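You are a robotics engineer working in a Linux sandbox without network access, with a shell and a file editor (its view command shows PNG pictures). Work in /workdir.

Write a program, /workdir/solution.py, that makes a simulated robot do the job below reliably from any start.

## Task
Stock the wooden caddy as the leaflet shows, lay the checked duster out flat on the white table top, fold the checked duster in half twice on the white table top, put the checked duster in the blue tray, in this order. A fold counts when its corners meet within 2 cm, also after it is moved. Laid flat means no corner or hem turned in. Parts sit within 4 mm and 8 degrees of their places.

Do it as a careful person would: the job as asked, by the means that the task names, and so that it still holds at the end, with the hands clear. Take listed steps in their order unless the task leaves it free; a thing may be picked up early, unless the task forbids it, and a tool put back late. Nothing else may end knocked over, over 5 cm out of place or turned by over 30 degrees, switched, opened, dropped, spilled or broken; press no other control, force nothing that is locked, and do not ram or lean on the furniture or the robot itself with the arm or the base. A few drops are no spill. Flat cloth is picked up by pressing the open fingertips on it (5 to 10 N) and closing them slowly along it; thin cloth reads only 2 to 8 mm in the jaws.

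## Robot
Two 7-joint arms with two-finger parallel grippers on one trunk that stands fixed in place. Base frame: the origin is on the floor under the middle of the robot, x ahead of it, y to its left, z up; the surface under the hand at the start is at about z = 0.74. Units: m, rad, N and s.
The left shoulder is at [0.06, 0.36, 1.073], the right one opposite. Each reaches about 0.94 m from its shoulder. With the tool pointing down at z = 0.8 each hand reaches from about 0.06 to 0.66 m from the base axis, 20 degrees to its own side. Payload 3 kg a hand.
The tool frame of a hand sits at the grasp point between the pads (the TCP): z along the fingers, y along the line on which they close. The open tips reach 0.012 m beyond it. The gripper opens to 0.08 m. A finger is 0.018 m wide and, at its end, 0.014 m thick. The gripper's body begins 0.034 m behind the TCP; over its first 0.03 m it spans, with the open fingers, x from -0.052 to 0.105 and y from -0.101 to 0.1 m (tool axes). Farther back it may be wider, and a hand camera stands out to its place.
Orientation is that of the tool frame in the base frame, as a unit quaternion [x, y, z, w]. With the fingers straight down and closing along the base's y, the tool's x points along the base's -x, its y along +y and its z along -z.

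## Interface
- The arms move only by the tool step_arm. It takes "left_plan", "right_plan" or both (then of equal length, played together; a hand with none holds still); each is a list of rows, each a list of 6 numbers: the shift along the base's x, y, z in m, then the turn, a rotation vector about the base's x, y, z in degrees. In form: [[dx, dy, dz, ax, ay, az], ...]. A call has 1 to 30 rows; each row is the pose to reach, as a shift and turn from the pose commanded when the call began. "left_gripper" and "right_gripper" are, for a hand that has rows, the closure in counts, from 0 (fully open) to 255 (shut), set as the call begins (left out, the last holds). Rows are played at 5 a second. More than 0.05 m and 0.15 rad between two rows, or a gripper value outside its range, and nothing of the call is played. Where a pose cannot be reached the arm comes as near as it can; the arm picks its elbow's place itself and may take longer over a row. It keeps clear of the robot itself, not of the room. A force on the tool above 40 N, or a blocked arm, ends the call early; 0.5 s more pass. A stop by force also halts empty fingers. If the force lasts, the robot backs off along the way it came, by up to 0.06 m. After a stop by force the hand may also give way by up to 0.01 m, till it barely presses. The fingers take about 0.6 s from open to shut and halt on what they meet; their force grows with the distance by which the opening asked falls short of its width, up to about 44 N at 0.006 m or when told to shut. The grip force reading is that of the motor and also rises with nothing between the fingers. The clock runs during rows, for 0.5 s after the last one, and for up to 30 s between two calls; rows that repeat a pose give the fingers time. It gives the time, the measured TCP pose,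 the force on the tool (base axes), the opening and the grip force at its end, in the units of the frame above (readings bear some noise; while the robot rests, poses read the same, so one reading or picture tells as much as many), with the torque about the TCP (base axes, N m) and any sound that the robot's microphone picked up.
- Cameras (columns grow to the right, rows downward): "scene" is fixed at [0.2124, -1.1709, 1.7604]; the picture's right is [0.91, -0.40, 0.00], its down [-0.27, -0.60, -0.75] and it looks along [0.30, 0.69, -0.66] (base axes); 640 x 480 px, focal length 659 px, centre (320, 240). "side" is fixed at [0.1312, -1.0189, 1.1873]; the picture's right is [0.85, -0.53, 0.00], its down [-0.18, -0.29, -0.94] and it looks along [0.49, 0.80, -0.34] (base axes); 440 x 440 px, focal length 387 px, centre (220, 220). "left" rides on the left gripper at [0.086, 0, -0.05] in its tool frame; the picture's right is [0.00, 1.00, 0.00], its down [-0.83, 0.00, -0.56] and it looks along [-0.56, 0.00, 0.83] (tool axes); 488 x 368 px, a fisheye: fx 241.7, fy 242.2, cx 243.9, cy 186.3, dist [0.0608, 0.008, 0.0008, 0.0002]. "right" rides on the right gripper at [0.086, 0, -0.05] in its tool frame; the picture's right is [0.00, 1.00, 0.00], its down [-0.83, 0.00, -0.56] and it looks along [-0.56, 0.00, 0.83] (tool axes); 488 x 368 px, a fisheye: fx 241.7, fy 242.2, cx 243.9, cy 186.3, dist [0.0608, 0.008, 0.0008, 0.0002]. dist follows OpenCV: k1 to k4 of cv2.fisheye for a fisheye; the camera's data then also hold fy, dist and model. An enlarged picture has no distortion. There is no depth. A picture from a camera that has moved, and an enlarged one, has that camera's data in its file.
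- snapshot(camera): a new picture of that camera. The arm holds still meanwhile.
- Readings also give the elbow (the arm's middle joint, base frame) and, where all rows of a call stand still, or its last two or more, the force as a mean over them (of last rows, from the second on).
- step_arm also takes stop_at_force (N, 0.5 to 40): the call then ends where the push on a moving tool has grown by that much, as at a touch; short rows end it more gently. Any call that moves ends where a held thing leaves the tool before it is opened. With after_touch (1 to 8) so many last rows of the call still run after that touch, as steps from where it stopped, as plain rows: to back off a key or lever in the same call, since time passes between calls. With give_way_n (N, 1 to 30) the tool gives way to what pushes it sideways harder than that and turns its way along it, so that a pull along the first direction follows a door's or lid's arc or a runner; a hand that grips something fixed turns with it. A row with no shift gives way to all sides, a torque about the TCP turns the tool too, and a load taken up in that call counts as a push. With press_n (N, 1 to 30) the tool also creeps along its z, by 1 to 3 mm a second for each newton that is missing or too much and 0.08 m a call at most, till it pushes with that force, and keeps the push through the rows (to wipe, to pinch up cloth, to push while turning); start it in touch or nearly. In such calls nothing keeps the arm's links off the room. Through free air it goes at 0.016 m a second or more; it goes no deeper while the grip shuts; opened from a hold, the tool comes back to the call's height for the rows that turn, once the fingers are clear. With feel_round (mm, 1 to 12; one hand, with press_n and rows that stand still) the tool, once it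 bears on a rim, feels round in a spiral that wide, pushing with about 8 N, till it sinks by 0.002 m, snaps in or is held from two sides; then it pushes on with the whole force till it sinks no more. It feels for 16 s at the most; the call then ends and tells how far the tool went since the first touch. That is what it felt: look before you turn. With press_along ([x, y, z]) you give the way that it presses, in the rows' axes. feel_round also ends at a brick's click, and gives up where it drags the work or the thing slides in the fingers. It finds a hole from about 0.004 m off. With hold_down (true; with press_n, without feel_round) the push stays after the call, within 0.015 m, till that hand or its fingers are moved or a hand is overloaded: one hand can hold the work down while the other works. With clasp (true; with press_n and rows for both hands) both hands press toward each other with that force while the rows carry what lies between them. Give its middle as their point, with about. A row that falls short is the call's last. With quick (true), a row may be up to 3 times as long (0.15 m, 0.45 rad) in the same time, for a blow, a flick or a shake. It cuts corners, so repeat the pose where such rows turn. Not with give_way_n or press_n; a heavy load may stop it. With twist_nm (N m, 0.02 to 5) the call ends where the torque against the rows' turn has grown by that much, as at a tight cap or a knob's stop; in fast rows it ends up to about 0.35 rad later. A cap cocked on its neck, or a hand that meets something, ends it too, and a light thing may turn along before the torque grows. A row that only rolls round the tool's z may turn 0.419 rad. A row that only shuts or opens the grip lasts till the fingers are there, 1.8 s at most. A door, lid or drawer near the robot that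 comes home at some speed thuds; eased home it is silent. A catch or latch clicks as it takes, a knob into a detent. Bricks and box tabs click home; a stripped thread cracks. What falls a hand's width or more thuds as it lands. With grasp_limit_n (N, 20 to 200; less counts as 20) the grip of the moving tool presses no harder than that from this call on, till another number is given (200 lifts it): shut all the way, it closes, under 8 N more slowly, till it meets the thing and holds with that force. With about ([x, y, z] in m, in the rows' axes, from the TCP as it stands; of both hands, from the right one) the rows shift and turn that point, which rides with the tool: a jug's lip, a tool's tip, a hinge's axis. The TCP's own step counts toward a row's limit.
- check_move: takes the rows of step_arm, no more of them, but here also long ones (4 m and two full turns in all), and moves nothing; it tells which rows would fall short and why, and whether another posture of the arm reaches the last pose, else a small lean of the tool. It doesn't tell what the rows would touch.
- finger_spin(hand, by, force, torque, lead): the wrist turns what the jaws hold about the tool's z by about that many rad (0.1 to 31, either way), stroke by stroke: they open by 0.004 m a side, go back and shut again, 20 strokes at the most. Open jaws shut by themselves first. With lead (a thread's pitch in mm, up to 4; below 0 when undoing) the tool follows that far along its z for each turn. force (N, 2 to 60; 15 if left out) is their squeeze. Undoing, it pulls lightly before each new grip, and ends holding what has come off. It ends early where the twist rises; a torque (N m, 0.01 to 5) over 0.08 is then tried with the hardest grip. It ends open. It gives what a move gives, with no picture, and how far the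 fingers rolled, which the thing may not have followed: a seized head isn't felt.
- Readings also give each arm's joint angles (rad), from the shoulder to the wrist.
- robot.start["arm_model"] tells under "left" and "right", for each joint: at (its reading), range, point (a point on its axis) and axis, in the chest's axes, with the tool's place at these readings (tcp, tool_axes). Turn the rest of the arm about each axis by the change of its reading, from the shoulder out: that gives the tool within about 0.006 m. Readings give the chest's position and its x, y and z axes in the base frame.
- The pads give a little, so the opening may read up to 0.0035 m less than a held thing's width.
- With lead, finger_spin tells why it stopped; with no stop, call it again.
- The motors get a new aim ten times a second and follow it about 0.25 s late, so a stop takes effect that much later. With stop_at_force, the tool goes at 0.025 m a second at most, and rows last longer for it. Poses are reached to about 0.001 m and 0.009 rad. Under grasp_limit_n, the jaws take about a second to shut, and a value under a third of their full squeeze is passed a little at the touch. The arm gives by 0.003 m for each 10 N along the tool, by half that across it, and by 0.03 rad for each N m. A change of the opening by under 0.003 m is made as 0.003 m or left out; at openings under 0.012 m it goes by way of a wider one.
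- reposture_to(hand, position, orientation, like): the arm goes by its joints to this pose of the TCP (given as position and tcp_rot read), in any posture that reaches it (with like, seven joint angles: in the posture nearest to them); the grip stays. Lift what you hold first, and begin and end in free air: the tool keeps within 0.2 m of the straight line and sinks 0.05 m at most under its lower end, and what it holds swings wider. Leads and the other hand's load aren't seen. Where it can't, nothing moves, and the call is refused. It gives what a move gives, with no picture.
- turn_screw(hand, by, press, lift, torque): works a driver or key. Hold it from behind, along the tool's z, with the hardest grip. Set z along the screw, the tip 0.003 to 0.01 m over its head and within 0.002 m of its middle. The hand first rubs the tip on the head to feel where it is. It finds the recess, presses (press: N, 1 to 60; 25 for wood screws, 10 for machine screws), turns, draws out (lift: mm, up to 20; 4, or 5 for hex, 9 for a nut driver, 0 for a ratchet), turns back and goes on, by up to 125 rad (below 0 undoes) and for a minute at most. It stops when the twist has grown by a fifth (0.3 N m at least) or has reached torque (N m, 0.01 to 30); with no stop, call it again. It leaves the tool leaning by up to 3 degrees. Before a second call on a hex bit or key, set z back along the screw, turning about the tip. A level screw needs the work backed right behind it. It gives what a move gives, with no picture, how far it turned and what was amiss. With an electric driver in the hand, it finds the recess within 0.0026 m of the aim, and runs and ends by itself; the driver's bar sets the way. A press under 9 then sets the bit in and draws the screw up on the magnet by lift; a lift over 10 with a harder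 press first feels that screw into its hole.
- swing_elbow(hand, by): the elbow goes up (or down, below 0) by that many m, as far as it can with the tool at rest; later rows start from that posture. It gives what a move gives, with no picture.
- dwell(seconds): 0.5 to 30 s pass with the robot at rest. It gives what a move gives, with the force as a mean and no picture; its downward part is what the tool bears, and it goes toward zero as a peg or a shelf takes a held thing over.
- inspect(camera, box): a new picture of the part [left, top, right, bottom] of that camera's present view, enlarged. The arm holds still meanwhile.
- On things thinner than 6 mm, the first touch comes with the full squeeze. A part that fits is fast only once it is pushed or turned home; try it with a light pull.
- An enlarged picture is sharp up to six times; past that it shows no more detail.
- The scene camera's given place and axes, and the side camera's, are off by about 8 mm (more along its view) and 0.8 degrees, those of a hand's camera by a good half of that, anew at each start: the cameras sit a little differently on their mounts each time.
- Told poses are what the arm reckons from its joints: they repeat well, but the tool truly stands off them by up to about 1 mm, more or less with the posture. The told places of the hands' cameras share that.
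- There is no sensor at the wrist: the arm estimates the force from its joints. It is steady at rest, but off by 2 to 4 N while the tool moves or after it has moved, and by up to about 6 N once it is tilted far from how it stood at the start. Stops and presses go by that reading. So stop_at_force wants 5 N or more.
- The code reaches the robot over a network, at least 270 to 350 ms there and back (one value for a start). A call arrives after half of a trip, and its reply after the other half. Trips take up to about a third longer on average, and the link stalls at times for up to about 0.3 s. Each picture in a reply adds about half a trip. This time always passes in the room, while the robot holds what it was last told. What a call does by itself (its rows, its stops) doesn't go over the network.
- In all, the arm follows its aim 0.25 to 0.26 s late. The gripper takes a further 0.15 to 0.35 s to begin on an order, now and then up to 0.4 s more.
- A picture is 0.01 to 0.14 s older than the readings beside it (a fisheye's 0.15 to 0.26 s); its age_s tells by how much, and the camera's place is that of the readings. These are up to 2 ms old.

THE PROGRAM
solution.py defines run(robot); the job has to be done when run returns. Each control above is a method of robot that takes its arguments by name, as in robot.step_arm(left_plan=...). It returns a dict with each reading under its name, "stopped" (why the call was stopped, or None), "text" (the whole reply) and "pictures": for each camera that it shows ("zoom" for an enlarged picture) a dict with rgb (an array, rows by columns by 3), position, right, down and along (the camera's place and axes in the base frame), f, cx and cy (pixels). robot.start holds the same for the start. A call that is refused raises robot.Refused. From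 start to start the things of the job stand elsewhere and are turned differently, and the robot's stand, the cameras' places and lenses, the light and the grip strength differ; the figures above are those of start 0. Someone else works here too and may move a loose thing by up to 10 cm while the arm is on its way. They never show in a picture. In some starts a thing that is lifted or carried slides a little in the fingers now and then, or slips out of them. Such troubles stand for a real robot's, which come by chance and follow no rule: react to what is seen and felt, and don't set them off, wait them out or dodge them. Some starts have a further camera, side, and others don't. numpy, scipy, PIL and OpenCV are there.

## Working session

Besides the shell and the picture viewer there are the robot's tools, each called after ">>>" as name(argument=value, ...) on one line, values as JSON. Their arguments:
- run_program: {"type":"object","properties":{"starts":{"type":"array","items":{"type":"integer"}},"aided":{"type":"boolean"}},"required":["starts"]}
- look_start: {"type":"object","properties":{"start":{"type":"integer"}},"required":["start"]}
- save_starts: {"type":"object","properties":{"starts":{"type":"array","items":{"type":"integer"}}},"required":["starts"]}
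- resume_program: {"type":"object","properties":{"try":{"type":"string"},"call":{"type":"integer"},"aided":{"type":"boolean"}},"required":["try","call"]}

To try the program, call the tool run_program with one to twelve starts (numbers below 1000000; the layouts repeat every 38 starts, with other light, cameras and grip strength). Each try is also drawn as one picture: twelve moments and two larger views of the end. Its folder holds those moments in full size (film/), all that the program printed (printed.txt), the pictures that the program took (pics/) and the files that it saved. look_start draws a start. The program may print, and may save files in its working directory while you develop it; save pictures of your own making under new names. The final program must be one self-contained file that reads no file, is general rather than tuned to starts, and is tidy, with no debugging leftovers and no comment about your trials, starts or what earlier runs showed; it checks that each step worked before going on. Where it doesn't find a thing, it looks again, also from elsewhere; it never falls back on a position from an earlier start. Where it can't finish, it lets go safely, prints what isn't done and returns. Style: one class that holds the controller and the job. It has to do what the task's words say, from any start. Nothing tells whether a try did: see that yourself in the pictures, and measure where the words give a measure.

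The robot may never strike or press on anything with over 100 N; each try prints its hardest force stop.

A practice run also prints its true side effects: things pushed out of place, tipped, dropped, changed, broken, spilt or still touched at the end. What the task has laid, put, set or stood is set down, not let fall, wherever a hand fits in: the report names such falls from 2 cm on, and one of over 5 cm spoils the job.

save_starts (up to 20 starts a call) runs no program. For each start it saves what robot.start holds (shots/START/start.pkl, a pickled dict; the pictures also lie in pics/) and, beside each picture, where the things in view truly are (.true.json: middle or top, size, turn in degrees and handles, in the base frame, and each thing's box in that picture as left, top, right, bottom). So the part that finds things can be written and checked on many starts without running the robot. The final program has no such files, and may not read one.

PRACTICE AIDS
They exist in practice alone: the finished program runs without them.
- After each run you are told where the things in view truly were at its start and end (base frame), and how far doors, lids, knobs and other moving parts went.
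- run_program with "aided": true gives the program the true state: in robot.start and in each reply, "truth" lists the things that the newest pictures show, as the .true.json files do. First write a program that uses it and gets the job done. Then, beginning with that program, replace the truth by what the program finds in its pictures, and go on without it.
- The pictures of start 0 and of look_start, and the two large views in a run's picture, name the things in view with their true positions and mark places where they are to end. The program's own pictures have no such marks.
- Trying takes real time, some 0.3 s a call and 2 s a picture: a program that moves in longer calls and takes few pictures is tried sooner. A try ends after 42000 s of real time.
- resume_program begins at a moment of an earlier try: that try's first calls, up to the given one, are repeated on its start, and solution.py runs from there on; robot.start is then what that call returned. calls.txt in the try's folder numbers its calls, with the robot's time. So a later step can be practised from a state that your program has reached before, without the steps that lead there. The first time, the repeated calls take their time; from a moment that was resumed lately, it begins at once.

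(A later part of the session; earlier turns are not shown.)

```bash
cd /workdir && cat src/h_cloth.py dev/hook.py dev/c1.py dev/c4.py tools/build.sh tools/lib.py
```

```text
    # ------------------------------------------------------------ handling cloth

    def free_room(self, points):
        """How far points of the table lie from its edge and from the things on it."""
        raster = level_grid(self.table, 0.85, 0.005, TABLE_Z)[..., :2]
        things = [block(self.tray, TRAY_HALF, TABLE_Z), *self.obstacles()]
        room = np.min([(TABLE_HALF - np.abs(to_local(self.table, raster))).min(-1),
                       *(side_gap(thing, raster) for thing in things)], 0)
        return ndimage.map_coordinates(room, np.moveaxis((points - raster[0, 0]) / 0.005, -1, 0)[::-1], order=1, cval=-1)

    def strain(self, spots):
        """How far beyond easy reach rows of one or two spots lie, for the hands that suit them best."""
        beyond = [np.maximum(np.abs(length(spots[..., :2] - self.arms[hand]["points"][0, :2]) - 0.53) - 0.17, 0)
                  for hand in HANDS]
        if spots.shape[-2] == 1:
            return np.minimum(*beyond)[..., 0]
        return np.hypot(beyond[0], beyond[1][..., ::-1]).min(-1)

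    def reaching(self, hand, position, yaw, lean):
        """A tool pose that leans toward yaw by lean, tilted outward as far as the arm needs to reach it."""
        shoulder = self.arms[hand]["points"][0]
        for tilt in np.arange(0.0, 0.9, 0.06):
            pose = tool_pose(position, yaw, lean * heading(yaw) + tilt * unit(position[:2] - shoulder[:2]))
            hub, fingers = transform(pose, [0, 0, -0.207]) - shoulder, pose[:3, 2]
            if length(hub - 0.088 * unit(hub - fingers * (hub @ fingers))) < 0.695:
                break
        return pose

    def plan_pinches(self, hands, tracks, opening):
        """Plan for hands to come down on the first place of their tracks, follow them and rise from the last.

        A track's rows are x, y, yaw and z; the jaws close across the yaw.
        """
        choices = {}
        for hand, track in zip(hands, tracks):
            choices[hand] = []
            for flip, lean in grid([0.0, np.pi], [0.0, 0.2, -0.2, 0.4, -0.4, 0.6]):
                path = [tool_pose(track[0, [0, 1, 3]], track[0, 2] + flip, lean * heading(track[0, 2] + flip))]
                path += [self.reaching(hand, row[[0, 1, 3]], row[2] + flip, lean) for row in track[1:]]
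                choices[hand].append((2 * abs(lean), [shifted(path[0], HOVER), *path, shifted(path[-1], HOVER)]))
        return self.plan(choices, opening, 0.005)

    def pinch(self, plan, opening, press, least):
        """Pinch up cloth where a plan comes down. Tells whether each hand holds at least that thickness."""
        self.take_up(plan)
        self.move({hand: way["path"][:2] for hand, way in plan.items()}, 0.02, opening=opening)
        self.move({hand: [self.aim[hand]] for hand in plan}, settle=2, press_n=press, press_along=[0, 0, -1])
        self.set_jaws(plan, 0.0, press_n=press, press_along=[0, 0, -1], grasp_limit_n=200)
        return min(map(self.opening, plan)) >= least

    def let_go(self, hands, opening):
        """Open the jaws and rise from the cloth."""
        self.set_jaws(hands, opening)
        self.move({hand: [shifted(self.aim[hand], HOVER)] for hand in hands}, 0.025)

    @staticmethod
    def lay_track(hold, end, hang, drag, floor=TABLE_Z, clear=0.015):
        """Rows of x, y, yaw and z along which cloth is lifted at hold till it hangs, and drawn out flat to end."""
        top, travel = floor + PINCH_Z + hang + clear, hang + drag
        lifted, start = to_base(hold, [-0.25 * hang, 0.0, hold[2]]), to_base(end, [-travel, 0.0, end[2]])
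        slope = [(0.0, hang - 0.015), (0.58 * hang, 0.68 * hang), (0.9 * hang + 0.35 * drag, 0.3 * hang), (travel, 0.008)]
        return np.array([[*hold, TABLE_Z + PINCH_Z + 0.004], *([*place, top] for place in np.linspace(lifted, start, 5)),
                         *([*to_base(start, [ahead, 0.0, end[2]]), floor + PINCH_Z + up] for ahead, up in slope)])

    def plan_lay(self, holds, pinches, hang, width, drag, next_spots, opening):
        """Plan to lift cloth and draw it out flat where there is most room.

        holds are the places to choose from for the lift: each faces the way the cloth is to be drawn, and
        pinches (rows of x, y, yaw) are given in its frame. So are next_spots, which are to end in easy reach.
        """
        ends = self.on_table(np.arange(-0.33, 0.25, 0.02), np.arange(-0.6, 0.6, 0.02), np.radians(np.arange(0, 360, 10)))
        ends = ends[self.strain(to_base(ends[:, None], pinches)) < 0.17]
        lying, swept = (self.free_room(to_base(ends[:, None], grid(np.linspace(-back, 0.03, 7), np.linspace(-0.5, 0.5, 7) * width))).min(1)
                        for back in (hang, hang + drag))
        cost = 2 * np.exp(-lying / 0.025) + np.exp(-swept / 0.03) + 100 * self.strain(to_base(ends[:, None], next_spots)) ** 2
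        options = []
        for hold, hands in itertools.product(holds, itertools.permutations(HANDS, len(pinches))):
            def tracks(rows):
                return [np.c_[to_base(rows[:, :3], pinch[:2]), rows[:, 2] + pinch[2], rows[:, 3]] for pinch in pinches]
            start = self.plan_pinches(hands, tracks(self.lay_track(hold, hold, hang, drag)[:1]), opening)
            if start is None:
                continue
            facing = bearing(pinches[hands.index("left"), :2]) - np.pi / 2 if len(hands) == 2 else -hold[2]
            turn = wrap(ends[:, 2] + facing) - wrap(hold[2] + facing)
            total = cost + 0.15 * np.abs(turn) + sum(way["cost"] for way in start.values())
            total += (len(hands) - 1) * 2 * np.maximum(np.abs(wrap(ends[:, 2] + facing)) - 1.0, 0) ** 2
            for hand, pinch in zip(hands, pinches):
                for back, easy in ((0.0, 0.74), (hang + drag, 0.8 - 0.3 * hang)):
                    reach = length(to_base(ends, pinch[:2] - [back, 0]) - self.arms[hand]["points"][0, :2])
                    total += 40 * np.maximum(reach - easy, 0.38 - reach).clip(0) ** 2
            for _ in range(6):
                best = total.argmin()
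                options.append((total[best], hands, hold, np.array([*ends[best, :2], hold[2] + turn[best]])))
                total[length(ends[:, :2] - ends[best, :2]) + 0.15 * np.abs(turn - turn[best]) < 0.07] = np.inf
        for price, hands, hold, end in sorted(options, key=lambda option: option[0]):
            plan = self.plan_pinches(hands, tracks(self.lay_track(hold, end, hang, drag)), opening)
            print("  lay", round(price, 2), hands, hold, end, plan and [way["index"] for way in plan.values()])
            if plan is not None:
                return plan, end
        raise RuntimeError("the hands cannot get at the duster")

    def draw_out(self, plan, opening):
        """Lift the pinched cloth, lay it down as planned and let go."""
        self.move({hand: way["path"][2:7] for hand, way in plan.items()}, 0.03, settle=2)
        self.note_hang()
        self.move({hand: way["path"][7:-1] for hand, way in plan.items()}, 0.02)
        self.let_go(plan, opening)

import sys, time, pickle, traceback
def setup(robot):
    sys.stdout=open('log.txt','w',buffering=1); np.set_printoptions(precision=4,suppress=True,linewidth=200)
    job=Job(robot); job.t0=time.time(); job.ncall=0; job.truth={}
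    order=job.order
    def logged(control,**a):
        r=order(control,**a); job.ncall+=1
        for t in r.get('truth') or []:
            o=job.truth.get(t['name']); job.truth[t['name']]=t
            if o and 'centre' in t and 'tape' not in t['name'] and length(np.subtract(o['centre'],t['centre']))>0.012 and max(o['centre'][2],t['centre'][2])<(0.8 if 'leaf' not in t['name'] else 2): print('  MOVED',t['name'],o['centre'],t['centre'],o.get('yaw'),t.get('yaw'),'tilt',t.get('tilt'))
        if r.get('truth'): job.truths=r['truth']
        H=[h for h in HANDS if h+'_plan' in a or a.get('hand')==h]
        print('#%d %.1f/%.0f'%(job.ncall,job.readings['t'],time.time()-job.t0),control[:4],a.get('camera',''),*[f"{h[0]} n{len(a.get(h+'_plan',[]))} p{job.readings[h+'_position']} f{job.readings[h+'_contact_force']} w{job.opening(h)}" for h in H],
              'dq %.2f'%np.abs(job.joints(a['hand'])-a['like']).max() if 'like' in a else '',*[k for k in a if k in('press_n','stop_at_force','feel_round')],r.get('stopped') or '')
        return r
    job.order=logged
    def note_held(view,held,step):
        c=transform(view['tool']@held,[0,0,step.shape.height/2]); T=[t for t in getattr(job,'truths',[]) if step.shape.name in t['name'] and step.colour in t['name']]
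        if T:
            t=min(T,key=lambda t:length(t['centre']-c)); d=(t['centre']-c)@(view['tool']@held)[:3,:3]
            if length(d)>0.003 or t['tilt']>3:
                print('  SLID',d*1000,t['tilt']); job.saved.setdefault('slid',[]).append((view,held,step[0],step[1][0],t))
    def note_trouble(step):
        job.order('snapshot',camera='scene')
        print('  TRUTH',[(t['centre'],t['tilt']) for t in getattr(job,'truths',[]) if step.shape.name in t['name'] and step.colour in t['name']])
    def note_stray(views,step,spot):
        T=[t for t in getattr(job,'truths',[]) if step.shape.name in t['name'] and step.colour in t['name']]
        print('  STRAY TRUTH',[(t['centre'],t['tilt']) for t in T]); job.nstray=getattr(job,'nstray',0)+1
        dump('stray%d'%job.nstray,dict(views=views,step=STOCK.index(step),spot=spot,truth=T,state=state(job),wide=getattr(job,'wide',None)))
    spots=job.stray_spots
    def stray_spots(views,colour): job.wide=views; return spots(views,colour)
    job.stray_spots=stray_spots
    job.note_stray=note_stray; job.note_held=note_held; job.note_trouble=note_trouble
    return job
def pack(x):
    if isinstance(x,dict): return {k:(v.astype(np.float16) if k in('image','whole') else pack(v)) for k,v in x.items()}
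    if isinstance(x,(list,tuple)): return [pack(v) for v in x]
    return x
def dump(name,x): pickle.dump(pack(x),open(name+'.pkl','wb'))
def state(j):
    d={k:getattr(j,k,None) for k in ('table','tray','leaflet','caddy','heap','mount','gains','rest','arms')}
    d['loose']=[(p.colour,p.shape.name,p.spot,p.axis) for p in j.loose]; d['seated']=[STOCK.index(p) for p in j.seated]; return d
def restore(j,d):
    SH={s.name:s for s in (SPOOL,POT,ROLL)}
    for k,v in d.items(): setattr(j,k,v)
    j.loose=[Part(c,SH[n],np.array(s),np.array(a)) for c,n,s,a in d['loose']]; j.seated=[STOCK[i] for i in d['seated']]
def resume(robot):
    import base64
    st=robot.start
    if 'left_position' not in st: st=dict(st,**robot.dwell(seconds=0.5))
    S=pickle.loads(base64.b64decode(STATES)); key=min(S,key=lambda k:np.abs(np.r_[st['left_position'],st['right_position']]-k).sum())
    Job.arm_model=lambda s,h:S[key]['arms'][h]
    class R:
        start=st
        def __getattr__(s,k): return getattr(robot,k)
    job=setup(R()); restore(job,S[key]); return job
def duster(job,cam='scene'):
    job.order('snapshot',camera=cam); d=job.truth['checked duster']; print('   duster',d['own_corners'],d['top_z'],d['lies_open']); return np.array(d['own_corners'])
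def spread(C): return length(C[:,None]-C).max()
def layers(job,yaw,tag):
    job.order('snapshot',camera='scene'); d=job.truth['checked duster']; D=np.array(d['own_corners']); R=np.c_[to_local([*D.mean(0)[:2],yaw],D),D[:,2]-D[:,2].mean()]
    print('  L',tag,np.round(R*1000).astype(int).tolist(),'adj',np.round(length(D-np.roll(D,-1,0))*1000),'max %.0f'%(1000*spread(D)),d['top_z'],d['lies_open']); return D
def fold(job,C,inset,op,press,nxt):
    a,b=(C[0]+C[1])/2,(C[2]+C[3])/2; w=length(a-b); hang=(length(C[0]-C[1])+length(C[2]-C[3]))/4
    holds=[np.array([*(a+b)/2,bearing(a-b)+s*np.pi/2]) for s in (1,-1)]
    P=np.array([[0,w/2-inset,np.pi/2],[0,inset-w/2,np.pi/2]])
    plan,end=job.plan_lay(holds,P,hang,w,0.08,np.array(nxt(hang,w)),op)
    print('pinch',job.pinch(plan,op,press,0.0015))
    for h in plan: job.order('inspect',camera=h,box=[84,48,404,368])
    job.draw_out(plan,0.04)
    job.look_at(to_base(end,[-hang/2,0]),0.3); D=duster(job)
    return end,hang,w,D
def run(robot):
    job=resume(robot); job.note_hang=lambda:job.order('snapshot',camera='side')
    try:
        for h in HANDS: job.park(h)
        C=duster(job)[:,:2]
        if length(C[0]-C[1])<length(C[1]-C[2]): C=np.roll(C,1,0)
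        end,hang,w,D=fold(job,C,0.015,0.048,7,lambda h,w:[[-0.02,0],[0.02-h,0]])
        L=to_local(end,D); l,r=D[L[:,1]>0,:2].mean(0),D[L[:,1]<0,:2].mean(0); n=-leftward(unit(l-r))*(hang-0.003)
        end,hang,w,D=fold(job,np.array([l,r,r+n,l+n]),0.02,0.052,10,lambda h,w:[[-0.03,0]])
        print('spread',spread(D),'END',end,hang,w)
    except Exception: traceback.print_exc(file=sys.stdout)
    dump('state',state(job))
def run(robot):
    job=resume(robot)
    def pics():
        for h in HANDS: job.order('inspect',camera=h,box=[144,98,344,298])
    try:
        yaw=0.4014; D=layers(job,yaw,'before'); end=np.array([0.6993,0.0408,yaw]); d=heading(yaw); o=0.036
        def at(x,z,tilt):
            R=Rotation.from_rotvec(tilt*at_height(leftward(d),0)).as_matrix(); out={}
            for h,lean in (('left',0.1),('right',0.1)):
                y=yaw-SIDE[h]*np.pi/2; T=tool_pose([0,0,0],y,lean*heading(y)); 
                tip=R@(at_height(d*o/2,0)+T[:3,2]*0.012)
                out[h]=[rigid(R@T[:3,:3],to_base(end,[x,SIDE[h]*0.084,0.7425+z])-tip)]
            return out
        plan=job.plan({h:[(0,[shifted(p[0],0.08),p[0]])] for h,p in at(0.018,0.005,0.3).items()},o,0.002); job.take_up(plan)
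        job.move({h:w['path'] for h,w in plan.items()},0.02,opening=o); pics()
        job.move(at(0.003,0.005,0.3),0.005); pics()
        job.move(at(-0.008,0.011,0.3),0.005); pics()
        job.move(at(0.0,0.004,0.1),0.005); 
        job.set_jaws(HANDS,0.0); pics(); layers(job,yaw,'pinched')
        job.move({h:[shifted(job.aim[h],0.17,-0.06*d)] for h in HANDS},0.03,settle=3); layers(job,yaw,'hang'); pics()
        job.move({h:[shifted(job.aim[h],z-0.17,x*d) for x,z in ((-0.1,0.17),(-0.1,0.14),(-0.01,0.105),(0.06,0.047),(0.11,0.004))] for h in HANDS},0.02); layers(job,yaw,'laid')
        job.let_go(HANDS,0.04); layers(job,yaw,'free')
    except Exception: traceback.print_exc(file=sys.stdout)
#!/bin/bash
cd /workdir; cat src/[a-y]_*.py "$@" > solution.py; python3 -c "import ast;ast.parse(open('solution.py').read())"
import sys,glob,types,pickle,time; sys.path.insert(0,'/workdir/tools')
import numpy as np, cv2
import truth as TR
from mont import grid as montage, L
np.set_printoptions(precision=4,suppress=True,linewidth=170)
exec(''.join(open(f).read() for f in sorted(glob.glob('/workdir/src/[a-y]_*.py'))))
def job(s):
    return Job(types.SimpleNamespace(start=TR.load(s)))
def start_views(j): return [j.view_of(p,c) for c,p in j.robot.start['pictures'].items()]
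def u8(im): return np.nan_to_num(im).clip(0,255).astype(np.uint8)
def topshow(im): return np.ascontiguousarray(u8(im).swapaxes(0,1)[::-1,::-1])
def unpack(x):
    if isinstance(x,dict): return {k:(v.astype(np.float32) if k in('image','whole') else unpack(v)) for k,v in x.items()}
    if isinstance(x,(list,tuple)): return [unpack(v) for v in x]
    return x
def undump(p): return unpack(pickle.load(open(p,'rb')))
class Fake:
    """kinematic stand-in for the robot"""
    class Refused(Exception): pass
    def __init__(s,n): s.start=TR.load(n); s.job=None; s.n=0
    def put(s,h,q):
        T=s.job.flange(h,q[None])[0]; return {h+'_position':T[:3,3],h+'_tcp_rot':Rotation.from_matrix(T[:3,:3]).as_quat(),h+'_joint angles':q,'stopped':None,'text':''}
    def reposture_to(s,hand,like,**k): s.n+=1; return s.put(hand,np.array(like))
    def snapshot(s,camera): return {'pictures':{camera:s.start['pictures'][camera]}}
    def step_arm(s,**a):
        r={}
        for h in HANDS:
            if h+'_plan' in a:
                q=s.job.joints(h)[None]; T=s.job.aim[h]
                for row in a[h+'_plan']:
                    q,ok=s.job.solve(h,q,rigid(Rotation.from_rotvec(row[3:],degrees=True).as_matrix()@T[:3,:3],T[:3,3]+row[:3])[None],3)
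                r.update(s.put(h,q[0]))
                if h+'_gripper' in a: r[h+'_gripper_width']=max(0.003,0.08*(1-a[h+'_gripper']/255))
        return r
def fake(n):
    r=Fake(n); r.job=Job(r); return r.job

def recal(j,S,more=()):
    for h in HANDS:
        V,c=S[h]; j.mount[h]=np.eye(4)
        for v in V: j.remount(v)
        j.fit_mount(h,V,j.track_features(V,c))
    for v in [*S['survey'],*more]: j.remount(v)

def truth_job(s):
    j=fake(s); T=TR.things(s); V=start_views(j)
    def pl(n):
        t=TR.get(T,n); return np.array([*t.get('centre',t.get('top'))[:2],np.radians(t['yaw']+90)])
    j.table=pl('white table top'); j.tray=pl('tray'); j.find_leaflet(V)
    for h in HANDS: j.park(h)
    j.caddy=pl('wooden caddy')
    for t in T:
        for sh in (SPOOL,POT,ROLL):
            if sh.name in t['name']: j.loose.append(Part(t['name'].split()[0],sh,at_height(t['centre'],TABLE_Z)))
    j.T=T
    return j
exec(open('/workdir/dev/hook.py').read())
```

```bash
cd /workdir && sed -n 295,354p src/b_geometry.py; sed -n 1,62p src/c_control.py; cat src/d_see.py
```

```text
def covered(view, hulls):
    """The pixels of a view that convex bodies, each given by points, take up."""
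    mask = np.zeros(view["image"].shape[:2], np.uint8)
    for points in hulls:
        pixels = np.clip(np.round(project(view, points)), -5000, 5000).astype(np.int32)
        cv2.fillConvexPoly(mask, cv2.convexHull(pixels), 1)
    return mask > 0


def best_place(rate, places, step, finest, size):
    """Search from places, about step apart, for the one that rate(places, step) likes best.

    rate gives a row of marks for each place. Gives the place and its marks.
    """
    while True:
        marks = rate(places, step)
        order = np.argsort(-marks.sum(1))
        if step < finest:
            return places[order[0]], marks[order[0]]
        step /= 1.6
        nearby = grid(*[np.linspace(-step, step, 4)] * 3) / [1, 1, size]
        places = (places[order[:16], None] + nearby).reshape(-1, 3)


def fit_edges(view, strokes, pose, freedom, reaches=(6, 4, 2.5, 2)):
    """Move a body till its edges, given as strokes in its own frame, lie on those of a view.

    freedom tells how far it may shift along and turn about its own axes; reaches are in pixels.
    Gives its pose and the share of the strokes in sight that lie on an edge.
    """
    image, free = view["image"] - 0.55 * view["image"].mean(-1, keepdims=True), np.flatnonzero(freedom)

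    def posed(amounts):
        change = np.zeros(6)
        change[free] = amounts * np.asarray(freedom)[free]
        return pose @ rigid(Rotation.from_rotvec(change[3:]).as_matrix(), change[:3])

    def misses(amounts, points, edges, normals):
        return np.r_[((project(view, transform(posed(amounts), points)) - edges) * normals).sum(1), 0.3 * amounts]

    amounts = np.zeros(len(free))
    for reach in reaches:
        pixels, ticks = project(view, transform(posed(amounts), strokes)), np.arange(-reach, reach + 0.1, 0.25)
        normals = unit(leftward(pixels[:, 1] - pixels[:, 0]))
        ahead, behind = (cv2.remap(image, np.float32(pixels[:, :1] + (ticks + way)[:, None] * normals[:, None]),
                                   None, cv2.INTER_LINEAR, borderValue=(np.nan,) * 4) for way in (1.0, -1.0))
        steps = length(ahead - behind)
        seen, steps = np.isfinite(steps).all(1), np.nan_to_num(steps)
        peaks = ticks[steps.argmax(1)]
        weights = np.maximum(steps - 0.7 * steps.max(1, keepdims=True), 0) * (np.abs(ticks - peaks[:, None]) < 1.6)
        edges = pixels[:, 0] + (weights @ ticks / (weights.sum(1) + 1e-9))[:, None] * normals
        clear = seen & (steps.max(1) > 3.5) & (np.abs(peaks) < reach)
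        best = least_squares(misses, amounts, args=(strokes[clear, 0], edges[clear], normals[clear]),
                             loss="cauchy", f_scale=reach / 8, max_nfev=20)
        amounts = best.x
    return posed(amounts), (np.abs(best.fun[:clear.sum()]) < 0.7).sum() / max(seen.sum(), 0.3 * len(strokes))


class Job:
    """The controller of the two arms, and the job that it does.

    A step that cannot go on raises RuntimeError; its caller tries again or gives up.
    """

    def __init__(self, robot):
        self.robot = robot
        self.readings = dict(robot.start)
        self.arms = {hand: self.arm_model(hand) for hand in HANDS}
        self.aim = {hand: self.pose(hand) for hand in HANDS}
        self.mount = {hand: np.eye(4) for hand in HANDS}
        self.rest, self.gains, self.saved = {}, {}, {}
        self.table = self.tray = self.leaflet = self.caddy = self.heap = None
        self.loose, self.seated = [], []
        self.load = {hand: np.empty((0, 4)) for hand in HANDS}

    # ------------------------------------------------------------ readings and moves

    def pose(self, hand):
        """The measured pose of a hand."""
        return rigid(Rotation.from_quat(self.readings[hand + "_tcp_rot"]).as_matrix(),
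                     self.readings[hand + "_position"])

    def joints(self, hand):
        """The measured joint angles of an arm."""
        return np.array(self.readings[hand + "_joint angles"], float)

    def opening(self, hand):
        """The measured gap between a hand's pads."""
        return float(self.readings[hand + "_gripper_width"])

    def order(self, control, **arguments):
        """Call one of the robot's controls and keep its readings."""
        try:
            reply = getattr(self.robot, control)(**arguments)
        except self.robot.Refused as refusal:
            raise RuntimeError(f"{control} was refused: {refusal}") from refusal
        self.readings.update(reply)
        return reply

    def move(self, paths, step=0.04, settle=0, opening=None, **options):
        """Take hands along straight lines through their waypoints, in step.

        Returns whether a touch ended the move. Without options that ask for
        touch, a stop or a missed goal raises RuntimeError.
        """
        rows = subdivide({hand: np.array([[self.aim[hand], *path, *path[-1:] * settle]])
                          for hand, path in paths.items()}, step, 0.14)
        for first in range(1, next(iter(rows.values())).shape[1], 30):
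            arguments = dict(options)
            for hand in paths:
                poses, start = rows[hand][0, first:first + 30], self.aim[hand]
                arguments[hand + "_plan"] = np.hstack([poses[:, :3, 3] - start[:3, 3],
                                                       np.degrees(turn_between(start, poses))]).tolist()
                if opening is not None:
                    arguments[hand + "_gripper"] = int(round(255 * (1 - opening / FULL_OPEN)))
            reply = self.order("step_arm", **arguments)
            short = "out of reach" in reply["text"]
            for hand in paths:
                strayed = reply["stopped"] or short or "press_n" in options
                self.aim[hand] = self.pose(hand) if strayed else rows[hand][0, first:first + 30][-1]
    # ------------------------------------------------------------ seeing

    def view_of(self, picture, camera):
        """A white-balanced picture with its camera's data, the robot's own parts blanked out as NaN."""
        image = picture["rgb"].astype(np.float32)
        if camera not in self.gains:
            pixels = image[::4, ::4].reshape(-1, 3)
            pale = pixels[(pixels.min(1) > 0.72 * pixels.max(1)) & (pixels.max(1) < 250)]
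            self.gains[camera] = 170 / np.median(pale[pale[:, 0] >= np.percentile(pale[:, 0], 35)], 0)
        told = rigid(np.transpose([picture[axis] for axis in ("right", "down", "along")]), picture["position"])
        view = {"camera": camera, "told": told, "frame": told, "tool": self.pose(camera) if camera in HANDS else None,
                "focal": np.array([picture["f"], picture.get("fy", picture["f"])]),
                "centre": np.array([picture["cx"], picture["cy"]]) - 0.5, "dist": picture.get("dist"),
                "image": image * self.gains[camera]}
        view["whole"] = view["image"].copy()
        self.remount(view)
        rows, columns = image.shape[:2]
        lines = sight_lines(view, np.stack(np.meshgrid(np.arange(1.5, columns, 4), np.arange(1.5, rows, 4)), -1))
        hidden = np.zeros(lines.shape[:2], bool)
        for hand in HANDS:
            centres, radii = self.idle_body(hand)
            offsets, radii = centres[0] - view["frame"][:3, 3], 1.15 * radii + 0.003
            apart = length(offsets) > np.maximum(1.2 * radii, 0.06)
            widths = np.sqrt(1 - (radii[apart] / length(offsets[apart])) ** 2)
            hidden |= (lines @ unit(offsets[apart]).T > widths).any(-1)
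        hidden = cv2.resize(hidden.astype(np.uint8), (columns, rows), interpolation=cv2.INTER_NEAREST)
        blank = ndimage.binary_dilation(ndimage.binary_erosion(image.max(-1) == 0, iterations=2), iterations=6)
        view["image"][(hidden > 0) | blank] = np.nan
        return view

    def remount(self, view):
        """Set a hand camera's view to where that camera is known to sit."""
        if view["tool"] is not None:
            view["frame"] = view["tool"] @ self.mount[view["camera"]] @ np.linalg.inv(view["tool"]) @ view["told"]

    def look(self, camera):
        """A new view from a camera."""
        return self.view_of(self.order("snapshot", camera=camera)["pictures"][camera], camera)

    def enlarge(self, view, point, reach):
        """A new, enlarged view of what lies within reach of a point in a hand camera's last view."""
        half = reach * view["focal"][0] / length(point - view["frame"][:3, 3])
        box = np.clip(project(view, point) + [[-half], [half]], 0, view["image"].shape[1::-1])
        reply = self.order("inspect", camera=view["camera"], box=np.round(box).astype(int).ravel().tolist())
        return self.view_of(reply["pictures"]["zoom"], view["camera"])

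    def viewpoints(self, hand, target, height, yaw=None, slant=0.3):
        """Choices of poses whose camera, height above a point, sees it from about slant off the vertical."""
        outward = bearing(target[:2] - self.arms[hand]["points"][0, :2])
        wanted = self.table[2] if yaw is None else yaw
        choices = []
        for turn, extra, tilt in grid([0, -0.4, 0.4, -0.8, 0.8], [0, 0.15, 0.3, 0.45], [0, 0.25, 0.5]):
            ahead = heading(wanted + turn)
            eye = at_height(target[:2] - height * np.tan(slant + extra) * ahead, TABLE_Z + height)
            pose = camera_pose(eye, wanted + turn, tilt * heading(outward) + (slant + extra - 0.45) * ahead)
            choices.append((abs(turn) + 3 * extra + 3 * tilt, [pose]))
        return choices

    def look_at(self, target, height, hands=HANDS, margin=0.025, **how):
        """A view of a point of the table from the hand camera that gets there best, or None."""
        plans = [self.plan({hand: self.viewpoints(hand, target, height, **how)}, margin=margin) for hand in hands]
        costs = [plan[hand]["cost"] + length(target[:2] - self.arms[hand]["points"][0, :2]) if plan else np.inf
                 for hand, plan in zip(hands, plans)]
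        if not np.isfinite(min(costs)):
            return None
        self.take_up(plans[np.argmin(costs)])
        return self.look(hands[np.argmin(costs)])

    @staticmethod
    def track_features(views, centre):
        """The pixels (views x features, NaN if lost) of small features of the things about a centre."""
        step, level = 0.001, TABLE_Z + 0.025
        raster = level_grid(centre, 0.26, step, level)
        pictures, valid = [], []
        for view in views:
            grey = np.log(sample(view, raster)[..., 1] + 15)
            seen = np.isfinite(grey)
            grey = np.where(seen, grey, np.nanmean(grey))
            detail = cv2.GaussianBlur(grey, (0, 0), 1.0) - cv2.GaussianBlur(grey, (0, 0), 8.0)
            pictures.append(np.clip(128 + 110 * detail, 0, 255).astype(np.uint8))
            valid.append(ndimage.minimum_filter(seen, 25, mode="constant").astype(np.uint8))
        first = cv2.goodFeaturesToTrack(pictures[0], 250, 0.02, 8, mask=valid[0], blockSize=9)
        if first is None:
            raise RuntimeError("the camera shows nothing to take its bearings by")
        tracks = [first[:, 0]]
        for picture, seen in zip(pictures[1:], valid[1:]):
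            there, found, _ = cv2.calcOpticalFlowPyrLK(pictures[0], picture, first, None, winSize=(15, 15), maxLevel=3)
            back, _, _ = cv2.calcOpticalFlowPyrLK(picture, pictures[0], there, None, winSize=(15, 15), maxLevel=3)
            good = (found[:, 0] > 0) & (length(back - first)[:, 0] < 0.3)
            good &= ndimage.map_coordinates(seen, there[:, 0, ::-1].T, order=0) > 0
            tracks.append(np.where(good[:, None], there[:, 0], np.nan))
        tracks = np.array(tracks)
        tracks = tracks[:, np.isfinite(tracks[..., 0]).sum(0) >= 3]
        return np.array([project(view, at_height(raster[0, 0, :2] + step * track, level))
                         for view, track in zip(views, tracks)])

    def fit_mount(self, hand, views, pixels):
        """Shift and turn a hand's camera till its sight lines to each feature meet. Gives their median miss."""
        seen = np.isfinite(pixels[..., 0])

        def misses(change):
            turn = Rotation.from_rotvec(change[3:]).as_matrix()
            self.mount[hand] = rigid(turn, change[:3] + CAMERA_SEAT - turn @ CAMERA_SEAT)
            for view in views:
                self.remount(view)
            lines = np.array([sight_lines(view, np.nan_to_num(row)) for view, row in zip(views, pixels)])
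            eyes = np.array([view["frame"][:3, 3] for view in views])[:, None, :, None]
            across = (np.eye(3) - lines[..., None] * lines[..., None, :]) * seen[..., None, None]
            points = np.linalg.solve(across.sum(0) + 1e-9 * np.eye(3), (across @ eyes).sum(0))
            return (across @ unit((points - eyes)[..., 0])[..., None])[..., 0][seen]

        best = least_squares(lambda change: np.r_[misses(change).ravel(), 0.2 * change], np.zeros(6),
                             loss="cauchy", f_scale=0.001, x_scale=0.005, diff_step=None, max_nfev=30)
        return np.median(length(misses(best.x)))

    def calibrate(self, hand, centre):
        """Learn how a hand's camera sits on its mount, by turning it over the things about a centre."""
        ahead = unit(centre - self.arms[hand]["points"][0, :2])
        views = []
        for k, (turn, pitch, roll) in enumerate(((0.0, -0.15, 0.0), (0.0, -0.6, 0.0), (-0.6, -0.2, 0.45),
                                                 (-1.5, 0.0, 0.15), (0.0, 0.3, 0.0), (0.6, -0.2, -0.45),
                                                 (1.5, 0.0, -0.15))):
            choices = []
            for share, back in grid([1.0, 0.8, 0.6, 0.4], [0.07, 0.1, 0.14]):
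                eye = at_height(centre - back * ahead + 0.03 * min(k, 1) * heading(2.4 * k), TABLE_Z + 0.29)
                choices.append((10 * back - 3 * share, [camera_pose(eye, bearing(ahead) + share * turn,
                                                                    share * (pitch * ahead + roll * leftward(ahead)))]))
            plan = self.plan({hand: choices}, margin=0.045)
            if plan is not None:
                self.take_up(plan)
                views.append(self.look(hand))
        self.saved[hand] = (views, centre)
        if len(views) < 4 or self.fit_mount(hand, views, self.track_features(views, centre)) > 0.004:
            self.mount[hand] = np.eye(4)
            return False
        return True

    @staticmethod
    def fit_outline(views, feature, corners, places, step, finest=0.005):
        """The place at which a flat shape stands out best from its surroundings in a feature.

        The search begins at places, about step apart. Gives the place and each side's contrast.
        """
        images = [feature(view["image"]) for view in views]
        sides = np.roll(corners, -1, 0) - corners
        edge = corners[:, None] + np.linspace(0.05, 0.95, 12)[:, None] * sides[:, None]
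        inward = unit(np.roll(sides, -1, 0))[:, None]

        def contrast(places, blur):
            inner, outer = (to_base(places[:, None, None], edge + way * blur * inward) for way in (1, -1))
            steps = np.array([sample(view, inner, image) - sample(view, outer, image)
                              for view, image in zip(views, images)])
            return np.nansum(np.clip(steps / 0.4, -1, 1), (0, 3)) / (np.isfinite(steps).sum((0, 3)) + 4)

        return best_place(contrast, places, step, finest, length(corners[:, :2]).max())

    def find_table(self, views, finest):
        """Find the table as the largest light area. Tells whether its edges bear that out."""
        step = 0.01
        raster = level_grid((0.7, 0.0), 1.5, step, TABLE_Z)
        light = [np.clip(4 * (lightness(sample(view, raster)) - 4.4), -2, 1) for view in views]
        votes = np.nan_to_num(np.fmin.reduce(light), nan=0.1).astype(np.float32)
        middle, size = (len(raster) - 1) / 2, tuple(np.round(2 * TABLE_HALF / step).astype(int).tolist())
        guesses = []
        for yaw in np.arange(-0.9, 0.9, 0.03):
            turned = cv2.warpAffine(votes, cv2.getRotationMatrix2D((middle, middle), np.degrees(yaw), 1), votes.shape)
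            _, score, _, spot = cv2.minMaxLoc(cv2.blur(turned, size), np.uint8(length(raster - raster.mean((0, 1))) < 0.7))
            guesses.append((score, *to_base((0.7, 0.0, yaw), step * (np.array(spot) - middle)), yaw))
        places = max(guesses)[1:] + grid(*[np.linspace(-0.06, 0.06, 7)] * 3)
        top = at_height(rectangle(TABLE_HALF), TABLE_Z)
        self.table, contrast = self.fit_outline(views, lightness, top, places, 0.03, finest)
        self.contrast = contrast
        return max(contrast[0], contrast[2]) > 0.15 and contrast[1] + contrast[3] > 0.5

    @staticmethod
    def leaflet_card():
        """The corners of the leaflet's leaning card, in the frame of its foot."""
        return at_height(rectangle((LEAFLET_SETBACK / 2, LEAFLET_HALF_WIDTH)) + [LEAFLET_SETBACK / 2, 0],
                         TABLE_Z + LEAFLET_HEIGHT * np.array([1, 0, 0, 1]))

    def find_leaflet(self, views):
        """Find the leaflet; if it is not made out, all the back of the table is avoided."""
        places = self.on_table(np.arange(0.04, 0.18, 0.015), np.arange(-0.5, 0.5, 0.015), np.arange(-0.3, 0.31, 0.075))
        place, contrast = self.fit_outline(views, lightness, self.leaflet_card(), places, 0.012)
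        self.contrast = contrast
        self.leaflet = place if contrast.sum() > 0.5 else None

    def find_tray(self, views):
        """Find the tray by its rim. Tells whether it was seen."""
        rim = at_height(rectangle(TRAY_HALF), TABLE_Z + TRAY_HEIGHT)
        places = self.on_table(np.arange(-0.27, 0.28, 0.03), np.arange(-0.6, 0.61, 0.03), np.arange(-1.5, 1.6, 0.2))
        place, contrast = self.fit_outline(views, blueness, rim, places, 0.03)
        self.contrast = contrast
        if contrast.sum() > 1:
            self.tray = place
        return contrast.sum() > 1

    def on_table(self, depths, widths, yaws):
        """A raster of places given in the table's frame, in the base frame."""
        return to_base(self.table, grid(depths, widths, yaws)) + [0, 0, self.table[2]]

    def busiest_spot(self, hand, views):
        """The spot in easy reach of a hand about which the views show the most coloured detail."""
        raster = level_grid(self.table, 0.75, 0.005, TABLE_Z + 0.02)
        local = to_local(self.table, raster)
        inside = (np.abs(local) < TABLE_HALF - 0.03).all(-1) & (local[..., 0] < 0.05)
        detail = []
        for view in views:
            picture = sample(view, raster)
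            warmth = np.maximum(picture[..., 0] - picture[..., 2], 0)
            detail.append(np.nan_to_num(np.hypot(*np.gradient(warmth)), nan=-1.0))
        busy = ndimage.gaussian_filter(np.clip(np.max(detail, 0), 0, 30) * inside, 14)
        distance = length(raster[..., :2] - self.arms[hand]["points"][0, :2])
        ease = np.exp(-((distance - 0.52) / 0.2) ** 2) * (local[..., 1] < TABLE_HALF[1] - 0.3) * (local[..., 0] < -0.1)
        return raster[np.unravel_index(np.argmax(busy * ease), busy.shape)][:2]

    def survey(self, offset=0.0):
        """Views from above of the whole front of the table; an offset gives other viewpoints."""
        views = [self.look_at(to_base(self.table, [-0.12 + offset, along - abs(offset)]), 0.36, margin=0.04)
                 for along in (-0.38, -0.05, 0.22, 0.48)]
        return [view for view in views if view is not None]

    def take_stock(self, views):
        """Find the tray, the caddy and the loose parts in views of the whole table."""
        self.find_tray(views)
        self.find_caddy(views, self.on_table(np.arange(-0.28, 0.2, 0.02), np.arange(-0.6, 0.6, 0.02),
                                             np.arange(0, 2 * np.pi, 0.2)))
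        if self.tray is None or self.caddy is None:
            raise RuntimeError("the tray or the caddy was not found")
        self.fit_caddy(min(views, key=lambda view: length(view["frame"][:2, 3] - self.caddy[:2])))
        self.find_heap(views)
        self.find_parts(views)

    def get_bearings(self):
        """Find the furniture, calibrate the hand cameras and find the things of the job."""
        views = [self.view_of(picture, camera) for camera, picture in self.robot.start["pictures"].items()]
        if not self.find_table(views, 0.02):
            raise RuntimeError("the table was not found")
        for hand in HANDS:
            self.park(hand)
        for hand in HANDS:
            self.calibrate(hand, self.busiest_spot(hand, [view for view in views if view["camera"] in HANDS]))
        overview = self.saved["survey"] = self.survey()
        self.find_table(overview, 0.004)
        self.find_leaflet(overview + [self.look("scene")])
        self.take_stock(overview)
```

View /workdir/start0/pics/000_scene.png

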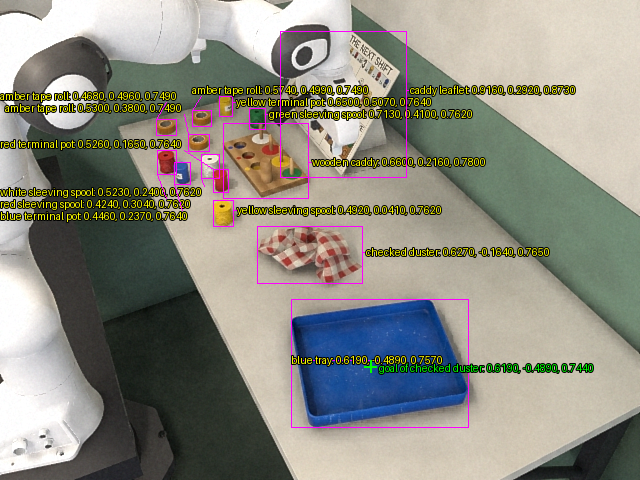

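```bash
cd /workdir && cat dev/c3.py; for r in runs/026* runs/027* runs/025*; do echo == $r; tail -22 $r/log.txt | cut -c1-230; done; cat dev/c2.py
```

```text
def run(robot):
    job=resume(robot); job.note_hang=lambda:(job.order('snapshot',camera='side'),layers(job,0,'hang'),job.order('inspect',camera='right',box=[84,48,404,368]))
    try:
        yaw=0.4014; D=layers(job,yaw,'before')
        mid=to_base([*D[3,:2],yaw],[0.0785,-0.103]); inset=0.032; hang=0.157-inset
        hold=np.array([*to_base([*mid,yaw],[0.0785-inset,0]),yaw]); print(mid,hold)
        best=None
        for k in range(4):
            ey=job.tray[2]+k*np.pi/2; ey=yaw+wrap(ey-yaw); half=TRAY_HALF[k%2]
            end=np.array([*to_base([*job.tray[:2],ey],[half-0.022-inset,0]),ey]); drag=2*half-0.022-0.157-0.025
            plan=job.plan_pinches(['right'],[job.lay_track(hold,end,hang,drag,TABLE_Z+0.004,0.06)+[0,0,np.pi/2,0]],0.048)
            print(k,end,drag,plan and plan['right']['cost'])
            if plan and k%2==0 and best is None: best=plan,end
        plan,end=best
        print('pinch',job.pinch(plan,0.048,10,0.0015)); layers(job,yaw,'pinched'); job.order('inspect',camera='right',box=[84,48,404,368])
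        job.draw_out(plan,0.048); layers(job,end[2],'free')
        v=job.look_at(job.tray[:2],0.3); job.enlarge(v,at_height(job.tray,0.745),0.17)
    except Exception: traceback.print_exc(file=sys.stdout)
    dump('state',state(job))
== runs/026_start34
#3 225.9/4 repo  r n0 p[0.6177, -0.3701, 1.0215] f[0.6, 0.1, -1.5] w0.0398 dq 0.08 
#4 228.3/6 repo  r n0 p[0.6723, 0.0285, 0.8384] f[0.3, -2.1, -0.9] w0.0398 dq 0.01 
#5 231.1/9 step  r n5 p[0.6729, 0.0293, 0.7586] f[-0.1, -0.8, -2.8] w0.0476  
#6 232.6/15 step  r n3 p[0.6746, 0.0304, 0.7553] f[-2.9, -2.4, 14.4] w0.0476  press_n 
#7 235.8/26 step  r n1 p[0.6747, 0.0305, 0.7555] f[-0.7, -2.1, 10.2] w0.0043  press_n 
pinch True
#8 235.8/28 snap scene  
  L pinched [[-5, 0, 2], [-3, -5, 0], [8, 7, -4], [1, -2, 3]] adj [ 5. 16. 13.  6.] max 16 0.777 0.23
#9 235.8/32 insp right  
#10 242.7/55 step  r n25 p[0.6061, -0.3729, 0.9356] f[2.5, -2.4, -2.5] w0.0043  
#11 242.7/57 snap side  
#12 242.7/59 snap scene  
  L hang [[-28, 2, 11], [1, 11, -5], [60, -12, -29], [-34, 0, 24]] adj [ 34.  68. 109.  14.] max 109 0.938 0.1
#13 242.7/62 insp right  
#14 248.5/82 step  r n17 p[0.8073, -0.3076, 0.7613] f[0.0, 0.1, 4.9] w0.0043  
#15 250.9/93 step  r n1 p[0.8078, -0.3074, 0.7624] f[1.4, -0.8, 0.1] w0.0476  
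#16 252.6/98 step  r n4 p[0.8065, -0.3078, 0.8386] f[0.7, -0.5, -1.8] w0.0476  
#17 252.6/98 snap scene  
  L free [[-24, 19, -1], [10, 35, -1], [33, -79, 4], [-19, 25, -1]] adj [ 37. 116. 116.   8.] max 116 0.79 0.2
#18 255.2/99 repo  r n0 p[0.7069, -0.3378, 0.9772] f[2.2, 0.0, -0.5] w0.0476 dq 0.01 
#19 255.2/100 snap right  
#20 255.2/101 insp right  
== runs/027_start34
#4 227.4/4 repo  r n0 p[0.6734, 0.0295, 0.838] f[1.9, -1.2, -1.9] w0.0398 dq 0.03 
#5 229.6/6 step  r n5 p[0.6739, 0.0292, 0.7584] f[1.3, -0.8, -0.4] w0.0476  
#6 231.1/10 step  r n3 p[0.6753, 0.0297, 0.756] f[-1.8, -1.4, 9.8] w0.0476  press_n 
#7 236.9/30 step  r n1 p[0.6761, 0.0306, 0.7562] f[1.5, 0.0, 10.1] w0.0035  press_n 
pinch True
#8 236.9/32 snap scene  
  L pinched [[-7, 0, 1], [-6, -3, -1], [9, 8, -2], [4, -5, 4]] adj [ 4. 19. 15. 12.] max 19 0.77 0.23
#9 236.9/35 insp right  
#10 243.8/52 step  r n25 p[0.6056, -0.3724, 0.9359] f[0.0, -2.7, -1.2] w0.0023  
#11 243.8/53 snap side  
#12 243.8/55 snap scene  
  L hang [[2, 4, 9], [9, 2, -16], [33, -20, -22], [-45, 14, 30]] adj [ 26.  33. 100.  52.] max 100 0.939 0.11
#13 243.8/57 insp right  
#14 249.8/73 step  r n17 p[0.8064, -0.3069, 0.7604] f[-0.4, -0.9, 2.8] w0.0023  
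  MOVED checked duster [0.734, -0.327, 0.758] [0.717, -0.334, 0.758] None None tilt None
#15 252.4/82 step  r n1 p[0.8064, -0.3068, 0.7614] f[0.7, -0.7, -1.3] w0.0476  
#16 254.1/86 step  r n4 p[0.8058, -0.3077, 0.8382] f[0.6, -1.0, -0.6] w0.0476  
#17 254.1/86 snap scene  
  L free [[-21, -11, 1], [-3, -3, 1], [24, -5, -1], [0, 20, -1]] adj [19. 27. 34. 37.] max 45 0.797 0.19
#18 258.3/88 repo  r n0 p[0.7076, -0.3378, 0.9774] f[1.9, -1.1, -2.0] w0.0476 dq 0.00 
#19 258.3/89 snap right  
#20 258.3/89 insp right  
== runs/025_start34
#8 194.0/27 snap scene  
  L pinched [[-142, -5, -1], [136, -2, -1], [139, 5, 1], [-133, 2, 2]] adj [279.   7. 272.  12.] max 282 0.762 0.45
#9 198.6/46 step  l n16 p[0.4487, 0.0242, 0.9205] f[2.5, -2.7, -0.1] w0.0031 r n16 p[0.5123, -0.1269, 0.918] f[0.1, 3.7, -0.3] w0.0035  
#10 198.6/47 snap scene  
  L hang [[-3, 0, -4], [3, -9, -4], [17, 3, -1], [-16, 6, 10]] adj [11. 19. 35. 20.] max 35 0.927 0.07
#11 198.6/50 insp left  
#12 198.6/52 insp right  
#13 204.3/66 step  l n16 p[0.6652, 0.1149, 0.7609] f[1.6, -2.6, 5.8] w0.0035 r n16 p[0.7307, -0.035, 0.7605] f[-1.6, 0.5, 6.0] w0.0043  
#14 204.3/68 snap scene  
  L laid 0 [[-8, -1, 1], [0, -5, -1], [10, 5, -2], [-3, 1, 3]] adj [ 9. 15. 14.  6.] max 19 0.768 0.24
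#15 204.3/70 insp left  
#16 208.7/84 step  l n13 p[0.4482, 0.0242, 0.92] f[1.8, -0.8, -0.1] w0.0031 r n13 p[0.5137, -0.1265, 0.9178] f[-1.3, 2.8, -2.1] w0.0035  
#17 208.7/85 snap scene  
  L hang [[-6, 1, -3], [2, -7, -3], [14, 3, 1], [-10, 4, 7]] adj [12. 16. 25. 11.] max 25 0.927 0.07
#18 212.8/101 step  l n16 p[0.6178, 0.0955, 0.7907] f[1.8, -0.3, 0.9] w0.0031 r n16 p[0.6654, -0.0622, 0.7944] f[-0.6, 0.8, -0.2] w0.0035  
Traceback (most recent call last):
  File "solution.py", line 1666, in run
    job.move({hand: [tl(p,k) for k,p in enumerate(way["path"][7:-1])] for hand, way in plan.items()}, 0.02); layers(job,end[2],'laid %s'%tilt)
    ~~~~~~~~^^^^^^^^^^^^^^^^^^^^^^^^^^^^^^^^^^^^^^^^^^^^^^^^^^^^^^^^^^^^^^^^^^^^^^^^^^^^^^^^^^^^^^^^^^^^^^^
  File "solution.py", line 478, in move
    raise RuntimeError(reply["stopped"] or "a pose was out of reach")
RuntimeError: a pose was out of reach
def run(robot):
    job=resume(robot)
    try:
        D=duster(job); end=[ 0.6783,-0.0461,-0.9948]; hang=0.207
        L=to_local(end,D); l,r=D[L[:,1]>0,:2].mean(0),D[L[:,1]<0,:2].mean(0); n=-leftward(unit(l-r))*(hang-0.003); C=np.array([l,r,r+n,l+n]); inset=0.02
        a,b=(C[0]+C[1])/2,(C[2]+C[3])/2; w=length(a-b); hang=(length(C[0]-C[1])+length(C[2]-C[3]))/4
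        holds=[np.array([*(a+b)/2,bearing(a-b)+s*np.pi/2]) for s in (1,-1)]
        P=np.array([[0,w/2-inset,np.pi/2],[0,inset-w/2,np.pi/2]])
        plan,end=job.plan_lay(holds,P,hang,w,0.08,np.array([[-0.03,0]]),0.052)
        layers(job,0.536,'before')
        print('pinch',job.pinch(plan,0.046,10,0.0015)); layers(job,0.536,'pinched')
        job.move({hand: way["path"][2:7] for hand, way in plan.items()}, 0.03, settle=2); layers(job,end[2],'hang')
        for h in plan: job.order('inspect',camera=h,box=[184,168,304,288])
        d=heading(end[2])
        for tilt,up in ((0,0),(0.6,0.012),(0.95,0.048)):
            Rm=Rotation.from_rotvec(tilt*at_height(leftward(d),0)).as_matrix()
            def tl(p,k): return rigid(Rm@p[:3,:3],[*p[:2,3],max(p[2,3],0.762+up)]) if k>0 else p
            job.move({hand: [tl(p,k) for k,p in enumerate(way["path"][7:-1])] for hand, way in plan.items()}, 0.02); layers(job,end[2],'laid %s'%tilt)
            job.order('inspect',camera='left',box=[124,108,364,348])
            if tilt<0.9:
                job.move({hand: [way["path"][9],way["path"][8],way["path"][6]] for hand, way in plan.items()}, 0.03, settle=2); layers(job,end[2],'hang')
        job.set_jaws(plan,0.025); layers(job,end[2],'opened'); job.order('inspect',camera='left',box=[124,108,364,348])
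        job.move({h:[shifted(job.aim[h],0.0,0.03*d),shifted(job.aim[h],0.06,0.05*d)] for h in plan},0.015); layers(job,end[2],'free')
        v=job.look_at(to_base(end,[-hang/2,0]),0.3); job.enlarge(v,at_height(to_base(end,[-hang/2,0]),0.745),0.15)
    except Exception: traceback.print_exc(file=sys.stdout)
    dump('state',state(job))
```

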